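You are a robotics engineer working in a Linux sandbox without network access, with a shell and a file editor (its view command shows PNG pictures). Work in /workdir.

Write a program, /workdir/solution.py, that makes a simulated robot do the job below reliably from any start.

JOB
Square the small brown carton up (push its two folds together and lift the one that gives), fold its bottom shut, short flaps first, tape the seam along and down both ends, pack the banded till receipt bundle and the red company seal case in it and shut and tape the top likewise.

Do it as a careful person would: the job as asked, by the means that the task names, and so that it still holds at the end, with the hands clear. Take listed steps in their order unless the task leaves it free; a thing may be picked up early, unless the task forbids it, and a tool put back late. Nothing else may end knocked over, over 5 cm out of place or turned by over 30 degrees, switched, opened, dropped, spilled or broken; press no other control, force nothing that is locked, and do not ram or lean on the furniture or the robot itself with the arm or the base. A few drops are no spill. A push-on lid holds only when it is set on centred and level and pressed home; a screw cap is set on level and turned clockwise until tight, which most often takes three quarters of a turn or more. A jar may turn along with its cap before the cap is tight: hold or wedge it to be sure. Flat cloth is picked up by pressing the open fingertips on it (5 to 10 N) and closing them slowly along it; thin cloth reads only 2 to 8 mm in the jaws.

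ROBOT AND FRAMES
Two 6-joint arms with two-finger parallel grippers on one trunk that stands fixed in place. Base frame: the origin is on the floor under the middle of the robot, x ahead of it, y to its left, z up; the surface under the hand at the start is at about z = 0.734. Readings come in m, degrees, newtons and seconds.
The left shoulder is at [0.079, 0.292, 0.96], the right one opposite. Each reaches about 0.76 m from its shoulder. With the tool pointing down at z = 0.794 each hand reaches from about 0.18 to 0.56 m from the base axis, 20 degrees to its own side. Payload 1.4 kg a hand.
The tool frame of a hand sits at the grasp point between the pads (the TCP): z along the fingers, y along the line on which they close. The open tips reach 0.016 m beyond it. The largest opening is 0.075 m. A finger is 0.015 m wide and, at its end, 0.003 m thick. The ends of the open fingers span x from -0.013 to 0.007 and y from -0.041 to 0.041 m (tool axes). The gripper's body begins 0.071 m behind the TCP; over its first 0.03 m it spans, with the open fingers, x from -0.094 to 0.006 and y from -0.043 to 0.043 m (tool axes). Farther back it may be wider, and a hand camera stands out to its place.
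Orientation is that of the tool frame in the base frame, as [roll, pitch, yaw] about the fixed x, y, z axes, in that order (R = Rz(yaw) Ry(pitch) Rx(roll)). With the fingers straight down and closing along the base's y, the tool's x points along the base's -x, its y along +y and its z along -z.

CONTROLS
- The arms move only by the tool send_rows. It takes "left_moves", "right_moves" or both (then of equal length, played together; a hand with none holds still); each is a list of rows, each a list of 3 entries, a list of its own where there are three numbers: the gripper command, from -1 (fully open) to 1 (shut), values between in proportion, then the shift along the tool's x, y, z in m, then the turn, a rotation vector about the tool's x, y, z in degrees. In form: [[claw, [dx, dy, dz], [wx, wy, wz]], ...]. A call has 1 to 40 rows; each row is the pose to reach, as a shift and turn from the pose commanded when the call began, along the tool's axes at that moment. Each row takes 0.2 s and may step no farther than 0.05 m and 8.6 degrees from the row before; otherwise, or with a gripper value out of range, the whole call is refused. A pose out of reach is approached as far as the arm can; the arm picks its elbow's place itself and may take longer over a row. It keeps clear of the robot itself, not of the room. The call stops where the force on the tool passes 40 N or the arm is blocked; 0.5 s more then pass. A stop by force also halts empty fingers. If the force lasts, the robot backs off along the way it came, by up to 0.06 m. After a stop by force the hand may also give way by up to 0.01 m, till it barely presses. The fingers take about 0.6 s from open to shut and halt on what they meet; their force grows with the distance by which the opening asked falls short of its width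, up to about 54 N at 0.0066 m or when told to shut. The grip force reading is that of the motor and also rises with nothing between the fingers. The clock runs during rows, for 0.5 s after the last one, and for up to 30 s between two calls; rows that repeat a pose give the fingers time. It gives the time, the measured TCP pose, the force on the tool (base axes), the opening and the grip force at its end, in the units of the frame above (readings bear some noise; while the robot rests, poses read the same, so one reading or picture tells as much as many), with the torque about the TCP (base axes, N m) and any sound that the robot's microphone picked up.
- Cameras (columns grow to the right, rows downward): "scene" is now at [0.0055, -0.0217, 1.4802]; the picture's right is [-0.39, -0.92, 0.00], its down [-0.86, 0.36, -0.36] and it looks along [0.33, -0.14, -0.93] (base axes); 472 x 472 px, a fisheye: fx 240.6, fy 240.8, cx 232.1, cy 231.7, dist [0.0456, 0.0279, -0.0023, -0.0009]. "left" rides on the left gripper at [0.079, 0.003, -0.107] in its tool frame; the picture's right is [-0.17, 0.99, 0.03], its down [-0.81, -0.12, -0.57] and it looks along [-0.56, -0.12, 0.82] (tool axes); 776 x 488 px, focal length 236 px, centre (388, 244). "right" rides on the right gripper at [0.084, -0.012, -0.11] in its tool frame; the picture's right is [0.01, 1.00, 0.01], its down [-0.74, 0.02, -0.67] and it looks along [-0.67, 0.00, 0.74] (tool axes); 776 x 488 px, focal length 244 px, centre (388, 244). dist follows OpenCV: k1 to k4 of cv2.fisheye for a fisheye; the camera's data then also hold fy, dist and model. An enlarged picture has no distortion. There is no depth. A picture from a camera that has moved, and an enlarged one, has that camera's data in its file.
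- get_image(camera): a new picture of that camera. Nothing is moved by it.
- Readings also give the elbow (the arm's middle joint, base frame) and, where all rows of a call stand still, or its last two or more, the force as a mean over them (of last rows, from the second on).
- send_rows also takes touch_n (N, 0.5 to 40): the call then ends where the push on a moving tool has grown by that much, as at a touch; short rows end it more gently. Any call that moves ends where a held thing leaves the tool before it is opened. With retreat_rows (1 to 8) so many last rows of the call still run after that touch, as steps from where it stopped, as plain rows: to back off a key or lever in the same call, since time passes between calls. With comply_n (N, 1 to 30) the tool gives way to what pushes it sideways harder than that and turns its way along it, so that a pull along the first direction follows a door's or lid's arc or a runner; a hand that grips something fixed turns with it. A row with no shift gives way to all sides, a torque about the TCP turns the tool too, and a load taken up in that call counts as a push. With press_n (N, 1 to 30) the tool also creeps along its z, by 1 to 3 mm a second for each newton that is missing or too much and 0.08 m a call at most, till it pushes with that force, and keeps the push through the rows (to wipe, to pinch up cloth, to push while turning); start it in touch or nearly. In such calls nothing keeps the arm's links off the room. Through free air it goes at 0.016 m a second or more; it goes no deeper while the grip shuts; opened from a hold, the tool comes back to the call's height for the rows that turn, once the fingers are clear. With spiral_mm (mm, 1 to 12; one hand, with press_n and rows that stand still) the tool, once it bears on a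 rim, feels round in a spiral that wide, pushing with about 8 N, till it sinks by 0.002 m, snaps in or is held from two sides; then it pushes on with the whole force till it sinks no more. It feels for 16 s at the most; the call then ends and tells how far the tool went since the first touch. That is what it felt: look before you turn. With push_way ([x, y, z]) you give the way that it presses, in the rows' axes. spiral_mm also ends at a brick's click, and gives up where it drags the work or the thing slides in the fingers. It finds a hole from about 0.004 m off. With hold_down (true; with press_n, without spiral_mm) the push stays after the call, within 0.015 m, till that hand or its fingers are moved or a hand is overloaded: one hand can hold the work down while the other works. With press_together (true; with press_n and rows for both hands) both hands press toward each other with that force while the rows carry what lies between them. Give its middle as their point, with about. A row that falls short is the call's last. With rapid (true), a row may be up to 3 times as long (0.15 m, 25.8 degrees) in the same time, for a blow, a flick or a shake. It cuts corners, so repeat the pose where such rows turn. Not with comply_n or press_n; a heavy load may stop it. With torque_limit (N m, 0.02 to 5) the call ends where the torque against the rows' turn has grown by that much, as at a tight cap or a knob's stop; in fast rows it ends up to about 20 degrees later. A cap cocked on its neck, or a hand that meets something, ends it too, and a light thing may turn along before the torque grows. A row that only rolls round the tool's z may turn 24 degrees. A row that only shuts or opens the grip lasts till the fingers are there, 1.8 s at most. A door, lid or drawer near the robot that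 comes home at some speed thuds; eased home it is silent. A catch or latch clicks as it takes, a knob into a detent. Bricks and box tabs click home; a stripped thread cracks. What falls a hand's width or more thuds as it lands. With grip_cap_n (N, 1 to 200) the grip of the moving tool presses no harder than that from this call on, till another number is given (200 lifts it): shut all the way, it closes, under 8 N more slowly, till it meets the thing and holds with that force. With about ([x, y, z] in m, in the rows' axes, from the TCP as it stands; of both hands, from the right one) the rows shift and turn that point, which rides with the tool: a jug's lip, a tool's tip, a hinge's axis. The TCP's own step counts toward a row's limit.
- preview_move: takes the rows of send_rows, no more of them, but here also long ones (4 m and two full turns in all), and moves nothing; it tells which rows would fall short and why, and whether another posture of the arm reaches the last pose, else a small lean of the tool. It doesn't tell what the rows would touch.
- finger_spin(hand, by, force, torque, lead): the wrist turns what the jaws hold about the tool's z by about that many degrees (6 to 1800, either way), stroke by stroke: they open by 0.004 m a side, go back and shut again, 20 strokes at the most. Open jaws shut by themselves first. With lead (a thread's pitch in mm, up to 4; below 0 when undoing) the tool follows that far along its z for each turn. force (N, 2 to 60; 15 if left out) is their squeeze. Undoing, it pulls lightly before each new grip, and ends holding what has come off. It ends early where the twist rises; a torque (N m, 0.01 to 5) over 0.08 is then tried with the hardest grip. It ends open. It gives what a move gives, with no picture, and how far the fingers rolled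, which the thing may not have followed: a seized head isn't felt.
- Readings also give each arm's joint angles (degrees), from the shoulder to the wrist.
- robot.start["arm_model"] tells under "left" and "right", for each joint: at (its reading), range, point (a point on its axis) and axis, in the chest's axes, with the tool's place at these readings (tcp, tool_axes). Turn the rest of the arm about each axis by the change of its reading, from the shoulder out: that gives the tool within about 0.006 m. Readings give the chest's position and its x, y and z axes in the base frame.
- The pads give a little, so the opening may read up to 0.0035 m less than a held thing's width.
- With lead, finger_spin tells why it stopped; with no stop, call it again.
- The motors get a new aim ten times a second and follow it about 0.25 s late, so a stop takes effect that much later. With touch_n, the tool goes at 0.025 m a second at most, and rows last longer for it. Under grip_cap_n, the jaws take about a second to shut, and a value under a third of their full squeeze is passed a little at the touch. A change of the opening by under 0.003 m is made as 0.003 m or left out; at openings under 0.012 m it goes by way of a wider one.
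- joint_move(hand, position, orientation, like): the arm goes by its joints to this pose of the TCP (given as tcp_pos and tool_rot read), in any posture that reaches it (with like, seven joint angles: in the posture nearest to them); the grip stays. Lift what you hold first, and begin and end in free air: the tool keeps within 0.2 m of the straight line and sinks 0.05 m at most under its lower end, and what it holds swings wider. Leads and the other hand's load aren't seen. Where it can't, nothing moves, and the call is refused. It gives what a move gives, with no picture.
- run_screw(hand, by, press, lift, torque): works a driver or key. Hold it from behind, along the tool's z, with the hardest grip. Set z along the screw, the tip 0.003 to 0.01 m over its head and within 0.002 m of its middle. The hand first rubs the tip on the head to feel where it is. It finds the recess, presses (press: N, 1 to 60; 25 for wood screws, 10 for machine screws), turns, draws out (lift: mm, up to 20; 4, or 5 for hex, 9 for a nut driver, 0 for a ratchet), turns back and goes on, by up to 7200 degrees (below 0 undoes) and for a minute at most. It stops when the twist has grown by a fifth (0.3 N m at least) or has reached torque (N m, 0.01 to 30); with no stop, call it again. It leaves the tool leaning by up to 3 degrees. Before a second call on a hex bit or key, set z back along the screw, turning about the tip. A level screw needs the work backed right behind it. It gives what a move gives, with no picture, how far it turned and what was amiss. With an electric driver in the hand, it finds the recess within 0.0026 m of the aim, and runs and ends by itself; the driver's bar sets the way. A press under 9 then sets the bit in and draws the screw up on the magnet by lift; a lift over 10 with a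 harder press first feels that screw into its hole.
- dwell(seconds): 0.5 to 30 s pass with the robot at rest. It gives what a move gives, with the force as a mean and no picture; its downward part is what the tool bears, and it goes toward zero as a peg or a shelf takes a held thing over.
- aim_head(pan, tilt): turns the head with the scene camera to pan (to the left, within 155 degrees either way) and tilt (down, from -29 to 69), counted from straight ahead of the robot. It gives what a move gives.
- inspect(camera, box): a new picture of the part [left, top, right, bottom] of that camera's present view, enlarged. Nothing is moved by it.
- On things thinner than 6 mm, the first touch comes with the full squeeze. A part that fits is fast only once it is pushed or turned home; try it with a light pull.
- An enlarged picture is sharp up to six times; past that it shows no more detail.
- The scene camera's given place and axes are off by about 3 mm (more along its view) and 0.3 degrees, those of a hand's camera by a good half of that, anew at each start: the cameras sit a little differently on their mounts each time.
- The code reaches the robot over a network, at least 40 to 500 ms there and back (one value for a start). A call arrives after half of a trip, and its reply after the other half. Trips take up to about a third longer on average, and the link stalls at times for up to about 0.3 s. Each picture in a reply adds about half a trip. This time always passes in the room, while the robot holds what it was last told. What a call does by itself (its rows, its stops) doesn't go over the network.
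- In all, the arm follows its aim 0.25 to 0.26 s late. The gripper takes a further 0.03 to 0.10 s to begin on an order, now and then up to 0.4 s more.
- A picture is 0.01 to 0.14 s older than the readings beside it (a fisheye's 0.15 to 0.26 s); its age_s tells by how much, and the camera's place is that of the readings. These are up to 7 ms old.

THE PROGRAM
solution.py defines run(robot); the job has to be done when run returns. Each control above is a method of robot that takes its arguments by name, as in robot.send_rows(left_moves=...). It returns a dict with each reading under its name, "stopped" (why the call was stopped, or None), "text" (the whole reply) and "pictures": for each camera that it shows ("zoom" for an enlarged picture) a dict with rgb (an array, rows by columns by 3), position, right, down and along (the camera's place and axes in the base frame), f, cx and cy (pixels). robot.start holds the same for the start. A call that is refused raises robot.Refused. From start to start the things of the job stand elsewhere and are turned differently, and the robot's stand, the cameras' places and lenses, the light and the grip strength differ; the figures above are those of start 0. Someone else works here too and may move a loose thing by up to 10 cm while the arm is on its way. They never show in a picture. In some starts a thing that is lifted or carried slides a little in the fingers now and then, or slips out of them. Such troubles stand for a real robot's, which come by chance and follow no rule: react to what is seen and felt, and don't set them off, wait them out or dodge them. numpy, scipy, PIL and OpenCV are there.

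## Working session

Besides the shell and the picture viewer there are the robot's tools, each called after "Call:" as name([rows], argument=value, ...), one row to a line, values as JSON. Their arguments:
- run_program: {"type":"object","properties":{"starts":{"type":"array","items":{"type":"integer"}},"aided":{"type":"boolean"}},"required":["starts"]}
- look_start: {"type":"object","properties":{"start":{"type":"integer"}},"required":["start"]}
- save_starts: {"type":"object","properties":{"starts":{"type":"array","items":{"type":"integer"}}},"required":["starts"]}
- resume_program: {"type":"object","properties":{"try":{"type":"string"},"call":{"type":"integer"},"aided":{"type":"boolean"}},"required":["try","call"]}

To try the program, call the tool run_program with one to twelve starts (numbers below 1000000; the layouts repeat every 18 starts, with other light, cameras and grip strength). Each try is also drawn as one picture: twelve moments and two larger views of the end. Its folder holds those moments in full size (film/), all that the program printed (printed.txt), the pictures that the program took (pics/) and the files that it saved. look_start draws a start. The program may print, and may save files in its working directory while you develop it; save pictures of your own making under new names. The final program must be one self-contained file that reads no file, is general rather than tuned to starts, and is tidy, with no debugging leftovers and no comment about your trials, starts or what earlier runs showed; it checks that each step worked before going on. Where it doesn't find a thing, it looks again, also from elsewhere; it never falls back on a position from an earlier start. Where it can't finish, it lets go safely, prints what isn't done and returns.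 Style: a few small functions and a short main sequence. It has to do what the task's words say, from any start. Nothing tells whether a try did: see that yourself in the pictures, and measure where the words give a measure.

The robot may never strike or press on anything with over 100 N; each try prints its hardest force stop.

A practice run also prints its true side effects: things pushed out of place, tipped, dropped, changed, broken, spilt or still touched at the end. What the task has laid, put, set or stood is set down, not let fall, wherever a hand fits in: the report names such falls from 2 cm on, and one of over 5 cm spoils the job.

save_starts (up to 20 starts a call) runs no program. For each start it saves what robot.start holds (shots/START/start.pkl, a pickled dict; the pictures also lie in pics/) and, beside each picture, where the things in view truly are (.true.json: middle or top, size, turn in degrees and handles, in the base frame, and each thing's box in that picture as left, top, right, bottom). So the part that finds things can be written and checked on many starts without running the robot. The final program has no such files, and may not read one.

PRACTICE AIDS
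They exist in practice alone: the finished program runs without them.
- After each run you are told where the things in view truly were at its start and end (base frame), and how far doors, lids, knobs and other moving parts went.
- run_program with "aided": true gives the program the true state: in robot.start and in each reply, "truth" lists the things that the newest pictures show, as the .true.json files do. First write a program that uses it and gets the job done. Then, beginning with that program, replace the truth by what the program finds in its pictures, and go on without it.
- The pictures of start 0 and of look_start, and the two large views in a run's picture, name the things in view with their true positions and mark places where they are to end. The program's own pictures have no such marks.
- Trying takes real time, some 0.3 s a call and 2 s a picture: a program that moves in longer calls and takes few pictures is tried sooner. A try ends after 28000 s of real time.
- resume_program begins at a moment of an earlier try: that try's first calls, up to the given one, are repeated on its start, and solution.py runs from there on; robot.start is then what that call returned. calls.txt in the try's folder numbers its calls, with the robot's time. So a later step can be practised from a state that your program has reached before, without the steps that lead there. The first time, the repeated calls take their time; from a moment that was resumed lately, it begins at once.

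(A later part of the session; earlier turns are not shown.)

```bash
cd /workdir && cat dev/geo.py dev/job.py
```

```text
"""Erects a flat carton, tapes its bottom, packs two things into it and tapes its top."""
from collections import namedtuple
from contextlib import suppress
from itertools import chain, combinations, pairwise, product

import cv2
import numpy as np
from scipy.spatial.transform import Rotation

X, Y, Z = np.eye(3)
SIDES = ('left', 'right')
WIDE, TIP = 0.075, 0.016


class Trouble(Exception):
    """A step has not worked."""


# ---------------------------------------------------------------- poses

def unit(v):
    return np.asarray(v, float) / np.linalg.norm(v)


def rot(axis, deg):
    return cv2.Rodrigues(unit(axis) * np.radians(deg))[0]


def rotvec(R):
    return np.degrees(Rotation.from_matrix(R).as_rotvec())


def pose(p=(0, 0, 0), R=np.eye(3)):
    T = np.eye(4)
    T[:3, :3], T[:3, 3] = R, p
    return T


def nudge(d):
    """The pose of a shift in mm and a turn in degrees."""
    return pose(np.divide(d[:3], 1000), cv2.Rodrigues(np.radians(d[3:]))[0])


def axes(z, x):
    z = unit(z)
    x = unit(x - z * np.dot(x, z))
    return np.column_stack([x, np.cross(z, x), z])


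def inv(T):
    return pose(-T[:3, :3].T @ T[:3, 3], T[:3, :3].T)


def at(T, p):
    return np.asarray(p, float) @ T[:3, :3].T + T[:3, 3]


def shifted(T, d):
    return pose(T[:3, 3] + d, T[:3, :3])


def above(T, height):
    return shifted(T, Z * height)


def backed(T, distance):
    return T @ pose(-Z * distance)


def blend(A, B, t):
    turn = np.radians(rotvec(A[:3, :3].T @ B[:3, :3]))
    return pose(A[:3, 3] + t * (B[:3, 3] - A[:3, 3]), A[:3, :3] @ cv2.Rodrigues(t * turn)[0])


def gap(A, B):
    return np.linalg.norm(A[:3, 3] - B[:3, 3]), np.linalg.norm(rotvec(A[:3, :3].T @ B[:3, :3]))


def tips(T):
    return at(T, Z * TIP)


def span(A, B):
    return np.linalg.norm(tips(A) - tips(B))


def hand(point, away, pitch=0, lean=0):
    """The fingertips on a point, the camera opposite to `away`: pitched toward that way, then leaned about it."""
    R = rot(away, lean) @ rot(np.cross(away, Z), pitch) @ axes(-Z, -away)
    return pose(point - R[:, 2] * TIP, R)


# ---------------------------------------------------------------- arms

BASE = {'left': np.array([0.06, 0.3, 0.96]), 'right': np.array([0.06, -0.3, 0.96])}
LIMITS = np.array([[-148, 148], [-88, 118], [2, 175], [-88, 88], [-88, 88], [-118, 118]], float)
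UPPER, FORE, BEND, WRIST, HAND = 0.264, 0.2523, 13.76, 0.074, np.array([0.0445, 0, 0.166])
STIFFNESS = np.array([80, 80, 80, 10, 10, 10])
LAG, SAG, PLAY = np.array([0.62, 1.37, 0.98, 0.7, 1.0, 0.75]), np.array([0, 0.15, 0.15, 0.25, 0, 0]), 0.19
PARKED = {'left': np.array([60, -10, 100, 80, 0, 0.]), 'right': np.array([-70, -10, 100, 80, 0, 0.])}


def joints(side, T):
    """Joint angles (pan, shoulder, elbow, pitch, yaw, roll) and the stretch, 1 at the end of the reach."""
    R = T[:3, :3]
    w = T[:3, 3] - R @ HAND - BASE[side]
    pan = np.arctan2(w[1], w[0])
    out, across = np.array([np.cos(pan), np.sin(pan), 0]), np.array([-np.sin(pan), np.cos(pan), 0])
    pitch, yaw = np.arctan2(R[:, 2] @ out, R[2, 2]) % (2 * np.pi), np.arcsin(np.clip(R[:, 2] @ across, -1, 1))
    unrolled = out * np.cos(pitch) - Z * np.sin(pitch)
    roll = np.arctan2(-unrolled @ R[:, 1], unrolled @ R[:, 0])
    r, h = w @ out - 0.02 - WRIST * np.sin(pitch), w[2] - WRIST * np.cos(pitch)
    elbow = np.arccos(np.clip((r * r + h * h - UPPER ** 2 - FORE ** 2) / (2 * UPPER * FORE), -1, 1))
    shoulder = np.arctan2(r, h) - np.arctan2(FORE * np.sin(elbow), UPPER + FORE * np.cos(elbow))
    q = np.degrees([pan, shoulder, elbow, pitch - shoulder - elbow, yaw, roll]) + [0, 0, BEND, -BEND, 0, 0]
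    return q, np.hypot(r, h) / (UPPER + FORE)


def tool(side, q):
    """The pose of the tool at these joint angles."""
    slopes = np.radians([q[1], q[1] + q[2] - BEND, q[1] + q[2] + q[3]])
    lengths, pan = np.array([UPPER, FORE, WRIST]), rot(Z, q[0])
    R = pan @ rot(Y, q[1] + q[2] + q[3]) @ rot(X, -q[4]) @ rot(Z, q[5])
    return pose(BASE[side] + pan @ [0.02 + lengths @ np.sin(slopes), 0, lengths @ np.cos(slopes)] + R @ HAND, R)


def bent(side, T, change):
    return tool(side, joints(side, T)[0] + change)


def margin(side, T):
    """Degrees left to the nearest joint limit, or their like to the robot's own body; below 0 out of reach."""
    q, stretch = joints(side, T)
    beyond = np.maximum(abs(at(T, [[0, 0, 0], [0.084, 0, -0.122], -HAND])) - [0.14, 0.38, 0.9], 0)
    body = (np.linalg.norm(beyond, axis=1) - [0.04, 0.035, 0.072]).min()
    return min((q - LIMITS[:, 0]).min(), (LIMITS[:, 1] - q).min(), (0.975 - stretch) * 250, body * 400)


def levers(side, q, point):
    """How a point of the tool moves with each joint, in metres a radian."""
    return (np.array([at(tool(side, q + d), point) for d in np.eye(6)]) - at(tool(side, q), point)) / np.radians(1)


def loaded(side, T, force, point=(0, 0, TIP)):
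    """The pose to ask for, so that the soft arm stands at T while this point of the tool pushes with the force."""
    q, stretch = joints(side, T)
    if stretch >= 1 or not np.any(force):
        return T
    return tool(side, q + np.degrees(levers(side, q, point) @ force / STIFFNESS))


def ease(side, way):
    return min(margin(side, T) for T in way)


def easiest_of(side, choices, way):
    """The first choice whose way lies well within reach, else the best."""
    tried = []
    for choice in choices:
        tried.append((ease(side, way(choice)), choice))
        if tried[-1][0] > 10:
            break
    return max(tried, key=lambda t: t[0])[1]


def easiest(side, ways):
    return easiest_of(side, ways, list)


class Rig:
    """Both arms. Poses are true ones: the joints' errors and their friction are made up for."""

    def __init__(self, robot):
        self.robot, self.last = robot, robot.dwell(seconds=0.5)
        self.error = {s: np.zeros(9) for s in SIDES}
        self.lead = {s: np.zeros(6) for s in SIDES}
        self.jaws = {s: WIDE for s in SIDES}
        self.sent, self.goal = {}, {}
        for side in SIDES:
            self.restart(side)

    def reading(self, side):
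        R = Rotation.from_euler('xyz', self.last[side + '_tool_rot'], degrees=True).as_matrix()
        return pose(self.last[side + '_tcp_pos'], R)

    def angles(self, side):
        """The joint angles with the gears' play, which the hand's weight or the last move has taken up."""
        q = joints(side, self.reading(side))[0]
        wrist = np.tanh(levers(side, q, [-0.035, 0, -0.105])[3:, 2] / 0.012)
        return q - PLAY * np.r_[self.lead[side][0] / LAG[0], 0, 0, wrist]

    def where(self, side, angles=None):
        angles = self.angles(side) if angles is None else angles
        return shifted(tool(side, angles + self.error[side][:6]), self.error[side][6:])

    def lag(self, side, T):
        """By how much the joints fall short of a pose."""
        return joints(side, T)[0] - joints(side, self.where(side))[0]

    def opening(self, side):
        return self.last[side + '_opening']

    def restart(self, side):
        """Makes the commanded pose a known one."""
        self.sent[side] = self.reading(side)
        with suppress(self.robot.Refused):
            self.last = self.robot.joint_move(hand=side, position=self.last[side + '_tcp_pos'],
                                              orientation=self.last[side + '_tool_rot'])
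        self.goal[side], self.lead[side] = self.where(side), np.zeros(6)

    def row(self, side, T):
        old, new = (joints(side, shifted(U, -self.error[side][6:]))[0] for U in (self.goal[side], T))
        self.goal[side], self.lead[side] = T, np.clip(self.lead[side] + 3 * (new - old), -LAG, LAG)
        return tool(side, np.clip(new - self.error[side][:6] + self.lead[side] - SAG, *(LIMITS + [0.5, -0.5]).T))

    def send(self, aims):
        steps = {s: [inv(self.sent[s]) @ aim[s] for aim in aims] for s in aims[0]}
        rows = {s + '_moves': [[1 - 2 * self.jaws[s] / WIDE, D[:3, 3].tolist(), rotvec(D[:3, :3]).tolist()]
                               for D in steps[s]] for s in steps}
        try:
            self.last = self.robot.send_rows(**rows)
        except self.robot.Refused as refusal:
            self.last = dict(self.last, stopped=str(refusal))
        self.sent.update(aims[-1])
        trouble = self.last['stopped'] or 'short by' in self.last['text'] and 'an arm falls short'
        if trouble:
            note('short', self.last['text'])
            for side in SIDES:
                self.restart(side)
            raise Trouble(trouble)

    def move(self, left=None, right=None, speed=0.15, spin=30):
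        """Takes one hand or both through poses; lists of equal length are played together."""
        ways = {s: list(np.reshape(w, (-1, 4, 4))) for s, w in zip(SIDES, (left, right)) if w is not None}
        if min(ease(s, w) for s, w in ways.items()) < -6:
            raise Trouble('a place is out of reach')
        ways = {s: [self.goal[s], *w, w[-1]] for s, w in ways.items()}
        aims = [{s: self.sent[s] for s in ways}]
        for i in range(min(map(len, ways.values())) - 1):
            count = int(np.max([np.divide(gap(*w[i:i + 2]), (speed / 5, spin / 5)) for w in ways.values()])) + 1
            for t in np.arange(1, count + 1) / count:
                old, new = aims[-1], {s: self.row(s, blend(*w[i:i + 2], t)) for s, w in ways.items()}
                parts = int(np.max([np.divide(gap(old[s], new[s]), (0.049, 8.4)) for s in ways])) + 1
                aims += [{s: blend(old[s], new[s], (k + 1) / parts) for s in ways} for k in range(parts)]
        for first in range(1, len(aims), 40):
            self.send(aims[first:first + 40])

    def swing(self, left=None, right=None):
        """Takes one hand or both to a pose by the joints."""
        ends = {s: (joints(s, self.goal[s])[0], joints(s, T)[0]) for s, T in zip(SIDES, (left, right)) if T is not None}
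        self.move(**{s: [tool(s, q) for q in np.linspace(*ends[s], 9)[1:]] for s in ends}, speed=0.22, spin=40)

    def grip(self, **widths):
        """Sets the jaws. Letting a thing go may end the call early, so it is then sent again."""
        self.jaws.update(widths)
        for _ in range(2):
            with suppress(Trouble):
                return self.send([{s: self.sent[s] for s in widths}] * 3)

    def take(self, **widths):
        self.grip(**dict.fromkeys(widths, 0))
        self.check_hold(**widths)

    def require(self, fact, otherwise):
        if not fact:
            raise Trouble(otherwise)

    def check_hold(self, **widths):
        for side, width in widths.items():
            self.require(width / 4 < self.opening(side) < width + 0.008, f'the {side} hand does not hold what it should')

    def park(self, *sides):
        self.swing(**{s: tool(s, PARKED[s]) for s in sides or SIDES})

# ---------------------------------------------------------------- the job

class Job(Rig):
    """The arms, the cameras and what is known of the things."""

    def __init__(self, robot):
        super().__init__(robot)
        self.eye, self.gun_weight, self.gun_grip = Eye(self), GUN_WEIGHT, WORK_GRIP
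        self.carton = self.standing = self.lying = self.gun = self.gun_home = self.gun_stand = None

    def approach(self, thing, left=None, right=None):
        """Goes near a thing and makes sure that it is still there; where the arms hide it, they make way once."""
        back = dict(self.goal)
        self.swing(left, right)
        if not self.eye.still_there(thing):
            self.swing(**back)
            if not self.eye.still_there(thing):
                raise Trouble(f'the {name_of(thing)} has been moved')
            self.swing(left, right)

    def attempt(self, moves, *args):
        """Makes the moves and clears the view. Tells whether they went through."""
        try:
            moves(self, *args)
            self.park()
            return True
        except Trouble as trouble:
            print(f'{moves.__name__}: {trouble}')
            self.let_go()
            return False

    def let_go(self):
        self.grip(**{s: min(WIDE, self.opening(s) + 0.012) for s in SIDES})
        for side in SIDES:
            with suppress(Trouble):
                self.move(**{side: easiest(side, [[backed(self.where(side), d)] for d in (0.1, 0.05, 0)])})
                self.swing(**{side: bent(side, self.goal[side], [0, -15, 0, 0, 0, 0])})
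        self.park()

    def weigh_gun(self, aim, point):
        """Corrects the gun's weight by how far its middle, a point of the tool, hangs below its aim."""
        give = levers('right', joints('right', aim)[0], point)[:, 2] ** 2 @ (1 / STIFFNESS)
        self.gun_weight = np.clip(self.gun_weight + (at(aim, point) - at(self.where('right'), point))[2] / give, 2, 9)
        note('weight', self)

    def look_at_gun(self):
        self.gun_grip = self.eye.true_grip(WORK_GRIP)

    def seen_from(self, camera, thing):
        _, share, seen = fit(self.eye.picture(camera) if camera in SIDES else self.eye.zoom(thing), thing)
        note('hand', share, seen, thing)
        return seen if share > 0.4 else thing

    def see_carton(self, *guesses):
        self.carton = self.eye.find([self.carton, *guesses], range(-45, 46, 5))
        return self.carton

    def see_gun(self, *guesses):
        self.gun = self.eye.find([self.gun, *guesses], range(-180, 180, 6))
        return self.gun

    def see_item(self, item):
        return self.eye.find([search(self.eye.picture(), type(item)(*item[:3]), range(0, 180, 8), 0.15)], range(0, 180, 8))


def tries(count):
    yield from range(count)
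    raise Trouble(f'{count} tries have failed')


def calibrate(job):
    """Finds the flat carton and sets the arms and cameras right by pictures of it."""
    job.park()
    for _ in tries(3):
        guess = search(job.eye.picture(), Carton(0.4, -0.1, TABLE, -90), range(-85, 90, 5), 1)
        carton = job.eye.find([guess], range(-45, 46, 5))
        pictures = [job.eye.zoom(carton)]
        for side in SIDES:
            pictures += job.eye.look_round(side, carton, 8)
        if job.eye.still_there(carton):
            job.carton, share = job.eye.calibrate(pictures, carton)
            note('survey', job, None, pictures, share)
            if share > 0.4:
                return


def choose_places(job):
    overview = job.eye.picture()
    job.gun = search(overview, Gun(0.45, -0.55, job.carton.z, 0), range(-180, 180, 6), 0.3)
    job.gun_home = job.see_gun()
    job.standing, job.lying, job.gun_stand = plan(overview, job.see_carton(), job.gun)


def carry_gun(job, place):
    lift_gun(job, job.gun, CARRY_GRIP)
    set_gun(job, place, CARRY_GRIP)


def put_gun(job, place):
    for _ in tries(5):
        if is_at(job.see_gun(place), place, 0.025, 8):
            return
        job.attempt(carry_gun, place)


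def get_ready(job):
    calibrate(job)
    choose_places(job)
    put_gun(job, job.gun_stand)


def square_up(job):
    for _ in tries(9):
        carton = job.see_carton(job.lying, job.carton._replace(skew=60))
        if carton.skew > 40:
            return
        if is_at(carton, job.lying, 0.02, 8):
            job.attempt(square, carton)
        else:
            job.attempt(slide, carton, job.lying)


def stand(job):
    for _ in tries(4):
        place = placed(job.carton, job.standing, tip=0, back=-12)
        if job.see_carton(place).tip == 0:
            return
        job.attempt(stand_up, job.carton, place)


def make_true(job):
    for _ in tries(4):
        if abs(job.see_carton(placed(job.carton, job.standing, skew=90)).skew - 90) < 4:
            return
        job.attempt(true_up, job.carton, job.standing)


def with_flaps(carton, flaps, angle):
    return carton._replace(**{carton._fields[6 + flap]: angle for flap in flaps})


def in_place(job):
    """The standing carton, put back first if it has strayed from its place."""
    for _ in tries(4):
        carton = job.see_carton()
        if is_at(carton, job.standing, 0.022, 9):
            return carton
        if carton.back < 65:
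            job.attempt(draw, carton, job.standing, BACK, [carton.back])
        else:
            job.attempt(carry, carton, job.standing, 0)


def fold_pair(job, flaps, push_to, rest):
    """Breaks the creases of two facing flaps, then pushes both in. Tells whether that has worked."""
    for flap in flaps:
        if job.carton[6 + flap] < 13:
            if job.attempt(draw, job.carton, job.standing, flap, CREASING):
                job.carton = with_flaps(job.carton, [flap], CREASING[-1])
            if job.see_carton()[6 + flap] < 13:
                return False
    done = job.attempt(fold, in_place(job), flaps, push_to)
    job.carton = with_flaps(job.carton, flaps if done else [], rest)
    job.see_carton()
    return done


def fold_shut(job):
    """The short flaps are pushed well past level, or they would spring back and bar the long ones."""
    for _ in tries(6):
        if fold_pair(job, (LEFT, RIGHT), 165, 90) and fold_pair(job, (BACK, FRONT), 90, 46):
            return


def use_gun(job, carton, offset):
    lift_gun(job, job.gun, WORK_GRIP)
    try:
        tape(job, carton, offset)
    finally:
        set_gun(job, job.gun_stand, WORK_GRIP)


def is_taped(job, carton):
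    """Whether the seam and both ends are yellower all along the tape's way than beside it."""
    def covered(picture, points):
        seen = placed(carton, fit(picture, carton)[2])
        lanes = at(middle(seen), np.add(points, np.multiply.outer([[0], [-0.045], [0.045]], Y)))
        yellow = sample(np.add(*tints(picture)[:2]), project(picture, lanes))
        note('lane', picture, yellow[0] - yellow[1:].max(0))
        return (yellow[0] - yellow[1:].max(0) > 0.1).all()

    end = np.array([[0.107, 0, TOP - down] for down in (0.019, 0.036, 0.054)])
    if not covered(job.eye.zoom(carton), [*end * [-1, 1, 1], *np.linspace([-0.095, 0, TOP], [0.095, 0, TOP], 20)]):
        return False
    job.jaws['right'] = WIDE
    job.swing(right=middle(carton) @ hand([0.18, -0.07, 0.09], unit(Y - X), 20, -15))
    picture = job.eye.picture('right')
    job.park()
    return covered(picture, end)


def tape_seam(job):
    """Where a pass leaves gaps, the next one runs a little to one side."""
    for count in tries(6):
        put_gun(job, job.gun_stand)
        job.attempt(use_gun, in_place(job), (0, 0.008, -0.008)[count % 3])
        if is_taped(job, job.see_carton(with_flaps(job.carton, range(4), 90))):
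            return


def turn_over(job):
    lying = job.lying._replace(skew=90, under=90)
    for _ in tries(4):
        if job.see_carton(lying).tip:
            return
        job.attempt(carry, job.carton, lying, 90)


def is_packed(job, item):
    """Whether the thing shows through the carton's mouth."""
    picture = job.eye.zoom(job.see_carton())
    rim = at(middle(job.carton), list(product((-0.09, 0.09), (-0.06, 0.06), [HINGES[FRONT] + FLAP])))
    mouth, whole = (covered_by(picture, pieces) for pieces in ([rim], shape(placed(item, job.carton))))
    note('item', item)
    note('lane', picture, (colour_of(item)(picture)[mouth] > 0.7).sum() / whole.sum())
    return (colour_of(item)(picture)[mouth] > 0.7).sum() > 0.1 * whole.sum()


def pack_item(job, item, floor):
    """A thing that only a slanting hand reaches would hang askew in the carton, so it is brought nearer first."""
    for count in tries(6):
        item = job.see_item(item)
        if grip_on(item)[1] > 10 * count:
            place = nearer_place(job.eye.picture(), job.carton, item)
            item = place if job.attempt(bring_near, item, place) else item
        else:
            job.attempt(pack, item, in_place(job), floor)
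            if is_packed(job, item):
                return item


def pack_goods(job):
    tray, floor = search(job.eye.picture(), Tray(0.5, 0.2, job.carton.z), range(0, 180, 8), 0.25), 2 * CARD
    red = tints(job.eye.zoom(tray))[0]
    job.eye.red = np.median(red[red > 0.35])
    for kind in (Bundle, Case):
        floor += pack_item(job, kind(tray.x, tray.y, tray.z + 0.004), floor).height


def return_gun(job):
    put_gun(job, job.gun_home)


STEPS = {'find the things': [get_ready],
         'square the carton up': [square_up, stand, make_true],
         'fold the bottom shut': [fold_shut],
         'tape the bottom': [tape_seam],
         'pack the goods': [turn_over, stand, pack_goods],
         'fold the top shut': [fold_shut],
         'tape the top': [tape_seam],
         'put the tape gun back': [return_gun]}


def run(robot):
    job, to_do = Job(robot), list(STEPS)
    try:
        while to_do:
            for step in STEPS[to_do[0]]:
                step(job)
            to_do.pop(0)
    except Trouble as trouble:
        with suppress(Trouble):
            job.let_go()
            if job.gun_home:
                return_gun(job)
                to_do.pop()
        print(f'Given up: {trouble}. Not done: {", ".join(to_do)}.')
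```

```bash
cd /workdir && cat dev/moves.py dev/plan.py
```

```text
# ---------------------------------------------------------------- moves on the carton

PITCHES, CREASING = (20, 30, 40, 50, 60), (15, 30, 46, 33, 20)


def hovering(way, height):
    return [above(way[0], height), *way, above(way[-1], height)]


def slide(job, carton, place):
    """Drags, under the fingertips, that end of the flat carton which is the farther from its place."""
    ends = ([at(ground(state), [along, 0, 2 * CARD]) for state in (carton, place)] for along in (0.12, -0.12))
    start, end = max(ends, key=lambda pair: np.linalg.norm(pair[1] - pair[0]))
    away, push = unit((start - BASE['right']) * [1, 1, 0]), 2.5 * unit(end - start) - 5 * Z
    before, first, last, after = easiest('right', (hovering([hand(p, rot(Z, turn) @ away, pitch) for p in (start, end)], 0.08)
                                                   for turn in (0, -80, 80) for pitch in (0, 10, 20)))
    job.jaws['right'] = 0.01
    job.approach(carton, right=before)
    job.move(right=[first, loaded('right', first, -5 * Z), loaded('right', last, push), last, after], speed=0.07)


def at_fold(side, carton, pitch, skew=0, force=0, weight=0, out=0, up=0):
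    """The fingertips against the fold on their own side of the lying carton."""
    G, diagonal = ground(carton), X * LONG + rot(Y, -skew) @ X * SHORT
    fold, push = X * (skew / 2400 - (LONG + SHORT) / 2), unit(diagonal) * force
    out += 0.006 * np.sin(np.radians(pitch))
    if side == 'left':
        T = hand(fold + [-out - 0.002, 0, 0.003 + up], Y, pitch, -np.interp(skew, [30, 110], [35, 52]))
        push = push * X - Z * 0.4 * force
    else:
        T, push = hand(fold + diagonal + [out + 0.0035, 0, 0.005 + up], Y, pitch, 52), -push
    return loaded(side, G @ T, G[:3, :3] @ push - Z * weight)


def square(job, carton):
    """Pushes the folds together and lifts the right one, past square, since the card springs back.
    The tips only meet the folds at their creases while they bear on the table."""
    def poses(side, pitch, stations):
        return [at_fold(side, carton, pitch, *station) for station in stations]

    def way(side, *stations):
        return poses(side, pitches[side], stations)

    def hands(*stations):
        return [way(side, *stations) for side in SIDES]

    first, last = (0, 0, 0, 0.012, 0.08), (55, 0, 0, 0.03, 0.06)
    pitches = {s: easiest_of(s, range(0, 31, 5), lambda p: poses(s, p, [first, (20, 16), [120], last])) for s in SIDES}
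    job.jaws.update(left=0, right=0.0045)
    job.approach(carton, *(way[0] for way in hands(first)))
    job.move(*hands((0, 0, 0, 0.012, 0.01)), speed=0.1)
    job.move(*hands((0, 0, 2, 0.012)), speed=0.04)
    job.move(way('left', (0, 7, 5, 0.01)), way('right', (0, 13, 4.5, -0.008)), speed=0.04)
    for force in range(13, 23, 2):
        job.move(way('left', (0, force - 5, 5, 0.01)), way('right', (20, force, 1, -0.008)), speed=0.025)
        note('square', job, carton, force)
        job.require(span(job.where('right'), job.goal['right']) > 0.012, 'a fold has slipped off the fingertips')
        if span(*map(job.where, SIDES)) < 0.356:
            break
    else:
        job.move(*hands((5, 6, 2), [0], (0, 0, 0, 0.015)), speed=0.04)
        raise Trouble('the carton does not give')
    job.move(*hands(*((a, np.interp(a, [36, 60], [force - 3, 6]), 1) for a in range(36, 121, 12))), speed=0.05)
    job.move(*hands((95, 2), [70], (55, 0, 0, 0.02), last), speed=0.07)


def on_flap(carton, flap, angle, pitch, along=0, reach=0.055):
    """A hand with the flap between its fingertips."""
    return hinge(carton, flap) @ pose(R=rot(X, INWARD[flap] * angle)) @ hand([along, 0, reach], X, pitch)


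def stand_up(job, carton, place):
    """Takes the lying carton by its uppermost near flap and stands it up at its place."""
    def way(pitch):
        poses = [on_flap(between(carton, place, t), BACK, 18 * t - 30, pitch, -0.02, 0.048) for t in np.linspace(0.1, 1, 7)]
        before, first = (pose(on_flap(carton, BACK, carton.back, pitch, -0.02, reach)[:3, 3],
                              on_flap(carton, BACK, slant, pitch)[:3, :3]) for reach, slant in ((0.068, -48), (0.048, -37)))
        return [above(before, 0.07), before, first, *(above(T, 0.01) for T in poses), poses[-1]]

    poses = easiest('left', map(way, PITCHES[1:]))
    job.jaws['left'] = WIDE
    job.approach(carton, left=poses[0])
    job.move(left=poses[1:3], speed=0.08)
    job.jaws['left'] = 0
    job.move(left=poses[3], speed=0.06)
    job.take(left=CARD)
    job.move(left=poses[4:], speed=0.08)
    job.grip(left=0.04)
    job.move(left=above(poses[-1], 0.08))


def true_up(job, carton, place):
    """Twists the standing carton by two flaps well past square, so that it comes back to square at its place."""
    def way(flap, along, pitch):
        return hovering([on_flap(state, flap, carton[6 + flap], pitch, along) for state in states], 0.07)

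    twisted = place._replace(yaw=place.yaw - 35, skew=142)
    states = [between(*ends, t) for ends in pairwise((carton, twisted, place, twisted, place)) for t in np.linspace(0, 1, 5)]
    left = easiest('left', (way(BACK, -0.04, pitch) for pitch in PITCHES))
    right = easiest('right', (way(RIGHT, 0, pitch) for pitch in PITCHES))
    job.jaws.update(left=0.05, right=0.05)
    job.approach(carton, left[0], right[0])
    job.move(left[1], right[1], speed=0.08)
    job.take(left=CARD, right=CARD)
    job.move(left[2:-1], right[2:-1], speed=0.08, spin=20)
    job.grip(left=0.04, right=0.04)
    job.move(left[-1], right[-1])


def draw(job, carton, place, flap, angles):
    """Takes a flap, draws the carton by it to its place, and there leans the flap to these angles."""
    side, first, there = SIDES[flap % 2], carton[6 + flap], placed(carton, place)
    stations = [(carton, first, 0.125), (carton, first, 0.055), *((there, a, 0.055) for a in (first, *angles)),
                (there, angles[-1], 0.11), (there, angles[-1] / 2, 0.125)]
    way = easiest(side, ([on_flap(state, flap, angle, pitch, along, reach) for state, angle, reach in stations]
                         for along in ([0] if flap % 2 else [-0.02, -0.06]) for pitch in PITCHES))
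    job.jaws[side] = 0.05 if first < 30 else 0.035
    job.approach(carton, **{side: way[0]})
    job.move(**{side: way[1]}, speed=0.08)
    job.take(**{side: CARD})
    job.move(**{side: way[2:-2]}, speed=0.08, spin=20)
    job.grip(**{side: 0.035})
    job.move(**{side: way[-2:]})


def against_flap(side, carton, flap, angle, force=0, up=0):
    """The shut fingertips on the outer face of a flap. Deep in the carton the hand has to be nearly upright."""
    H, R = hinge(carton, flap), rot(X, INWARD[flap] * angle)
    inward, reach = -INWARD[flap] * R[:, 1], np.interp(angle, [50, 150], [0.06, 0.035])
    point = R[:, 2] * reach - inward * 0.003 + [-0.022, 0, up]
    lean = INWARD[flap] * np.interp(angle, [20, 90, 160], [-45, -25, -4])
    T, = easiest(side, ([H @ hand(point, X, pitch, lean)] for pitch in range(6, 7 if angle > 100 else 61, 4)))
    return loaded(side, T, H[:3, :3] @ inward * force)


def fold(job, carton, flaps, angle):
    """Pushes two facing flaps in at once, so that the two pushes cancel; a hand that lags behind is led farther."""
    def hands(*how):
        return [against_flap(side, carton, flap, *how) for side, flap in zip(SIDES, flaps)]

    job.jaws.update(left=0, right=0)
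    job.approach(carton, *hands(-10, 0, 0.07))
    job.move(*zip(hands(-10), hands(15)), speed=0.1)
    lead = np.zeros((2, 6))
    for step, force in zip([*np.linspace(30, angle, 9), angle, angle], (3, 3.5, 4, 4.5, 5, 5, 5.5, 6, 7.5, 7.5, 7.5)):
        job.move(*map(bent, SIDES, hands(step, force), lead), speed=0.05)
        lead = np.clip(lead + [0.8 * lag for lag in map(job.lag, SIDES, hands(step))], -6, 6)
    note('tips', job, hands(angle), carton, lead)
    left, right = (tips(job.where(side)) - tips(T) for side, T in zip(SIDES, hands(angle)))
    job.move(*zip(*map(hands, np.linspace(angle, 30, 6)), hands(10, 0, 0.07)), speed=0.1)
    job.require(max(abs(left[2]), abs(right[2]), np.linalg.norm(left - right) / 2) < 0.008, 'the flaps have not gone all the way')


def at_end(side, carton, across, pitch, force=0, out=0, up=0):
    """An open hand with the pad of its lower finger on the carton's end, near the top."""
    M, sign = middle(carton), -1 if side == 'left' else 1
    R, pad = rot(Z, carton.yaw) @ rot(X, pitch) @ hand(0, Y, 0, sign * 33)[:3, :3], np.array([0, -sign * WIDE / 2, TIP])
    T = pose(at(M, [sign * (0.107 + out), across, 0.033]) + Z * up - R @ pad, R)
    return loaded(side, T, (0.12 * Z - sign * M[:3, 0]) * force, pad)


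def carry(job, carton, place, tip):
    """Takes the shut carton between two pads to its place. Held off its middle, it tips away from the robot."""
    def poses(side, pitch, stations):
        return [at_end(side, between(carton, there, min(1, 1.3 * t))._replace(tip=-tip * t), -0.055 * tip / 90, pitch, *how)
                for t, *how in stations]

    def hands(*stations):
        return [poses(side, pitches[side], stations) for side in SIDES]

    first, last, there = (0, 0, 0.02, 0.05), (1, 0, 0.03, 0.05), placed(carton, place)
    pitches = {side: easiest_of(side, PITCHES, lambda p: poses(side, p, [first, [0.6], [1], last])) for side in SIDES}
    job.jaws.update(left=WIDE, right=WIDE)
    job.approach(carton, *(way[0] for way in hands(first)))
    job.move(*hands((0, 0, 0.02), [0], (0, 4)), speed=0.05)
    job.move(*hands(*((t, 4, 0, 0.012 * (t < 0.8)) for t in np.linspace(0, 1, 10))), speed=0.05)
    job.move(*hands([1], (1, 0, 0.025), last), speed=0.07)


# ---------------------------------------------------------------- moves with the gun and the goods

HANDLE, GUN_WEIGHT, GUN_MIDDLE = 0.022, 5, np.array([0.02, 0, 0.025])
BRACKET, GRIP_DEPTH = np.array([0.07, 0, -0.118]), 0.016
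WORK_GRIP = pose([-0.05, -0.018, 0.028], axes(rot(Y, -25) @ -Z, X))
CARRY_GRIP = WORK_GRIP @ pose(R=rot(Z, 180))


def with_gun(job, G, grip, push=(0, 0, 0)):
    """The pose to ask for, so that the gun hangs at G and its roller pushes with that force."""
    T = loaded('right', G @ grip, Z * job.gun_weight, at(inv(grip), GUN_MIDDLE))
    return loaded('right', T, push, at(inv(grip), ROLLER))


def lift_gun(job, gun, grip):
    """Picks the gun up and weighs it."""
    job.jaws['right'] = 0.06
    job.approach(gun, right=above(ground(gun) @ grip, 0.08))
    job.move(right=ground(gun) @ grip, speed=0.08)
    job.take(right=HANDLE)
    job.move(right=with_gun(job, ground(gun), grip), speed=0.06)
    for G in (above(ground(gun), height) for height in (0.03, 0.045)):
        job.move(right=with_gun(job, G, grip), speed=0.06)
        job.weigh_gun(G @ grip, at(inv(grip), GUN_MIDDLE))


def set_gun(job, gun, grip):
    job.check_hold(right=HANDLE)
    job.swing(right=with_gun(job, above(ground(gun), 0.04), grip))
    job.move(right=[with_gun(job, ground(gun), grip), ground(gun) @ grip], speed=0.05)
    job.grip(right=0.06)
    job.move(right=above(ground(gun) @ grip, 0.08))


def on_seam(job, carton, along, up, slope, across=0.003, push=(0, 0, 0)):
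    """The gun with its roller in the plane of the seam, its handle rising by the slope."""
    M = middle(carton)
    G = M @ pose([along, across, TOP + up], axes(-Y, rot(Y, slope) @ X)) @ pose(-ROLLER)
    return with_gun(job, G, job.gun_grip, M[:3, :3] @ push)


def tape(job, carton, offset=0):
    """Rolls tape up one end, along the seam and down the other end, and cuts it; the left hand holds the flaps down."""
    def roll(*stations, push=(0, 0, 0), speed=0.03):
        job.move(right=[on_seam(job, track, *station, push=push) for station in stations], speed=speed)

    track = placed(carton, (*at(ground(carton), Y * offset), carton.yaw))
    beside = middle(carton) @ hand([-0.04, 0.058, TOP], rot(Z, -50) @ X, 60)
    ready = on_seam(job, carton, 0.15, 0.03, 75)
    aside = bent('right', ready, [-30, 0, 0, 0, 0, 0])
    job.swing(right=aside)
    try:
        hold_shut(job, carton)
        job.swing(right=ready)
        job.look_at_gun()
        roll((0.145, -0.058, 92), (0.119, -0.058, 92), speed=0.06)
        roll((0.119, -0.058, 92), (0.119, -0.016, 92), push=-4.5 * X)
        roll((0.122, -0.01, 92), (0.122, 0.016, 92), (0.105, 0.016, 90), speed=0.06)
        roll((0.105, 0.01, 90), (0.06, 0.01, 88), push=-5 * Z)
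        job.move(left=above(job.where('left'), 0.02))
        job.jaws['left'] = 0.012
        job.move(left=[above(beside, 0.03), beside, loaded('left', beside, -16 * Z)], speed=0.06)
        roll((0, 0.01, 72, 0.007), (-0.1, 0.01, 42, 0.011), push=-5 * Z)
        roll((-0.105, 0.016, 38), (-0.135, 0.014, 30), (-0.135, -0.013, 30), (-0.119, -0.013, 32), speed=0.06)
        roll((-0.119, -0.013, 32), push=4 * X)
        roll((-0.137, -0.013, 32), (-0.137, -0.028, 32), (-0.119, -0.028, 32), speed=0.06)
        roll((-0.119, -0.028, 32), (-0.119, -0.046, 35), (-0.119, -0.061, 41), push=4 * X)
        roll((-0.119, -0.058, 60), push=3 * X)
        roll((-0.135, -0.05, 60), speed=0.1)
    finally:
        roller = at(job.where('right') @ inv(job.gun_grip), ROLLER)
        job.move(right=[above(job.goal['right'], middle(carton)[2, 3] + TOP + 0.045 - roller[2]), ready], speed=0.1)
        job.move(left=[job.where('left'), backed(job.where('left'), 0.02), bent('left', beside, [0, -10, 0, 0, 0, 0])], speed=0.08)
        job.swing(right=aside)


def on_item(item, pitch, lean=0):
    """A hand over a thing and on it, near one of its ends, so that the two fit into the carton together."""
    depth = GRIP_DEPTH + item.width / 4 * np.tan(np.radians(abs(lean)))
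    T = ground(item) @ hand([-0.028, 0, item.height - depth], X, pitch, lean)
    return backed(T, 0.08), T


def grip_on(item):
    """The thing, one way round or the other, and the least pitch and lean at which the hand reaches it."""
    tilts = sorted(product(range(-10, 51, 10), range(-24, 25, 8)), key=lambda t: t[0] + 2 * abs(t[1]))
    grips = ((item._replace(yaw=item.yaw + turn), *tilt) for tilt in tilts for turn in (0, 180))
    return easiest_of('left', grips, lambda grip: on_item(*grip))


def pick_up(job, item):
    hover, pick = on_item(*grip_on(item))
    job.jaws['left'] = min(WIDE, item.width + 0.028)
    job.approach(item, left=hover)
    job.move(left=pick, speed=0.06)
    job.take(left=item.width)
    return hover, pick


def bring_near(job, item, place):
    over, down = on_item(placed(item, place), grip_on(item)[1])
    job.move(left=[pick_up(job, item)[0], over], speed=0.1)
    job.check_hold(left=item.width)
    job.move(left=down, speed=0.06)
    job.grip(left=WIDE)
    job.move(left=over)


def pack(job, item, carton, floor):
    """Sets a thing into the carton, across its middle, with the hand's camera above the flaps."""
    def inside(lean, up):
        edge = pose([-item.width / 2, up / 20, floor + up], rot(Y, -lean))
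        T = edge @ hand([item.width / 2, -0.031, item.height - GRIP_DEPTH], Y, -10)
        return [ground(carton) @ above(T, max(0, 0.183 - at(T, BRACKET)[2]))]

    def aloft(T, slack):
        T = pose(T[:3, 3], bent('left', T, [0, 0, 0, -slack, 0, 0])[:3, :3])
        return [above(T, carton.z + 0.225 - at(T @ inv(pick), shape(item)[0])[:, 2].min())]

    hover, pick = pick_up(job, item)
    mouth, place = (easiest('left', (inside(lean, up) for lean in range(0, 41, 2)))[0] for up in (0.13, 0))
    lifted, over = (easiest('left', (aloft(T, slack) for slack in range(0, 31, 5)))[0] for T in (hover, mouth))
    job.move(left=[hover, lifted], speed=0.1)
    try:
        job.approach(carton, left=over)
    except Trouble:
        job.check_hold(left=item.width)
        job.move(left=[lifted, hover, pick], speed=0.08)
        raise
    job.check_hold(left=item.width)
    job.move(left=[bent('left', T, job.lag('left', over)) for T in (mouth, place)], speed=0.06)
    job.grip(left=min(WIDE, job.opening('left') + 0.022))
    job.move(left=[mouth, over], speed=0.1)


def hold_shut(job, carton):
    """Presses both long flaps down, with one finger of the left hand on each."""
    def across(state, pitch):
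        return middle(state) @ hand([-0.06, 0, TOP], X, pitch)

    pitch = easiest_of('left', PITCHES[1:], lambda p: hovering([across(carton, p)], 0.09))
    job.jaws['left'] = WIDE
    job.approach(carton, left=above(across(carton, pitch), 0.09) @ pose(Y * 0.02))
    job.move(left=above(across(carton, pitch), 0.075), speed=0.04)
    down = across(job.seen_from('left', carton), pitch)
    job.move(left=[above(down, 0.065), down, loaded('left', down, -16 * Z)], speed=0.05)
    held = placed(carton, job.seen_from('scene', carton))
    job.require(is_at(held, carton, 0.012, 6) and abs(job.where('left') - down)[2, 3] < 0.018, 'the flaps are not both down')

# ---------------------------------------------------------------- places

def patch(start, end, half_width):
    return np.array(list(product(np.linspace(start, end, 11), np.linspace(-half_width, half_width, 7), [0])))


FLAT_ROOM, LYING_ROOM = patch(-0.18, 0.18, 0.125), patch(-0.21, 0.3, 0.125)
STANDING_ROOM, GUN_ROOM, ITEM_ROOM = patch(-0.107, 0.107, 0.077), patch(-0.15, 0.15, 0.06), patch(-0.07, 0.07, 0.045)


class Rehearsal:
    """Stands in for the robot and notes how near their limits the moves would take the arms."""

    gun_weight, gun_grip = GUN_WEIGHT, WORK_GRIP

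    def __init__(self, floor):
        self.floor, self.ease, self.jaws, self.goal = floor, np.inf, {}, {}

    def allow(self, leeway):
        self.ease = min(self.ease, leeway)
        if self.ease <= self.floor:
            raise Trouble('there is a better place')

    def move(self, left=None, right=None, **pace):
        for side, way in zip(SIDES, (left, right)):
            for T in np.reshape([] if way is None else way, (-1, 4, 4)):
                self.allow(margin(side, T))
                self.goal[side] = T

    def approach(self, thing, left=None, right=None):
        self.move(left, right)

    def where(self, side):
        return self.goal[side]

    def lag(self, side, T):
        return np.zeros(6)

    def opening(self, side):
        return 0

    def seen_from(self, side, thing):
        return thing

    swing = move

    def __getattr__(self, name):
        return lambda *args, **kwargs: None


def distances(mask):
    """For each cell, how deep it lies in the mask; below 0 outside."""
    inner, outer = (cv2.distanceTransform(np.uint8(m), cv2.DIST_L2, 5) for m in (mask, ~mask))
    return (inner - outer) * CELL


def room_of(thing, room):
    return silhouette(GRID.shape, [cells(at(ground(thing), room))]) > 0


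def best_place(wish, turns, room, top, taken, moves):
    """A place near the wish with room around it and the moves within reach."""
    clear, inside, best = distances(~taken), distances(top > 0), (-30, wish)
    steps = np.arange(-0.24, 0.25, 0.01)
    for cost, dx, dy, turn in sorted((np.linalg.norm(np.multiply(d, [25, 25, 0.1])), *d) for d in product(steps, steps, turns)):
        place = wish._replace(x=wish.x + dx, y=wish.y + dy, yaw=wish.yaw + turn)
        whole, core = cells(at(ground(place), [[room], [room * 0.45]]))
        space = min(400 * sample(clear, whole).min(), 300 * sample(inside, core).min(), 6)
        with suppress(Trouble):
            rehearsal = Rehearsal(best[0] + cost + 0.5)
            rehearsal.allow(space)
            moves(rehearsal, place)
            best = rehearsal.ease - cost, place
    note('place', best, wish)
    return best[1]


def work_standing(job, place):
    """The seam has to point past the left shoulder, or the gun's handle would meet the left arm."""
    job.allow(300 * at(inv(ground(place)), BASE['left'])[1])
    for carton in (place._replace(under=90), place):
        tape(job, carton)
        fold(job, carton, (LEFT, RIGHT), 165)
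        fold(job, carton, (BACK, FRONT), 90)
        for flap in range(4):
            draw(job, carton, place, flap, CREASING)
    pack(job, Bundle(0.4, 0.2, place.z), place._replace(under=90), 0.01)
    true_up(job, place._replace(skew=60), place)


def work_lying(job, place, standing):
    stand_up(job, place._replace(skew=60), standing)
    square(job, place)
    carry(job, standing, place, 90)


def work_gun(job, place):
    for grip in (WORK_GRIP, CARRY_GRIP):
        lift_gun(job, place, grip)


def plan(picture, carton, gun):
    """Where the carton is to stand and to lie, and where the gun is to wait."""
    note('plan', picture, carton, gun)
    top, bare = table_top(picture, carton.z)
    loose = cv2.dilate(silhouette(top.shape, shadows(picture, carton) + shadows(picture, gun)) | room_of(gun, GUN_ROOM), np.ones((15, 15)))
    taken = opened(top > bare + loose, 7)
    standing = best_place(Carton(0.435, -0.13, carton.z, -50, 0, 90), (-6, -3, 0, 3, 6), STANDING_ROOM, top,
                          taken | room_of(gun, GUN_ROOM), work_standing)
    lying = best_place(Carton(*standing[:3], -100), range(-30, 31, 10), LYING_ROOM, top, taken,
                       lambda job, place: work_lying(job, place, standing))
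    taken |= room_of(carton, FLAT_ROOM) | room_of(lying, LYING_ROOM) | room_of(standing, FLAT_ROOM)
    return standing, lying, best_place(Gun(0.42, -0.56, gun.z, 40), range(-30, 31, 10), GUN_ROOM, top, taken, work_gun)


def nearer_place(picture, carton, item):
    """A bare spot where a thing can be set down as it is held, and taken anew with an upright hand."""
    (top, bare), pitch = table_top(picture, carton.z), grip_on(item)[1]
    return best_place(placed(item, (0.38, 0.25, carton.z, 0)), range(-60, 61, 30), ITEM_ROOM, top,
                      opened(top > bare, 7) | room_of(carton, FLAT_ROOM),
                      lambda job, place: job.move(left=[on_item(place, pitch), on_item(place, 0)]))
```

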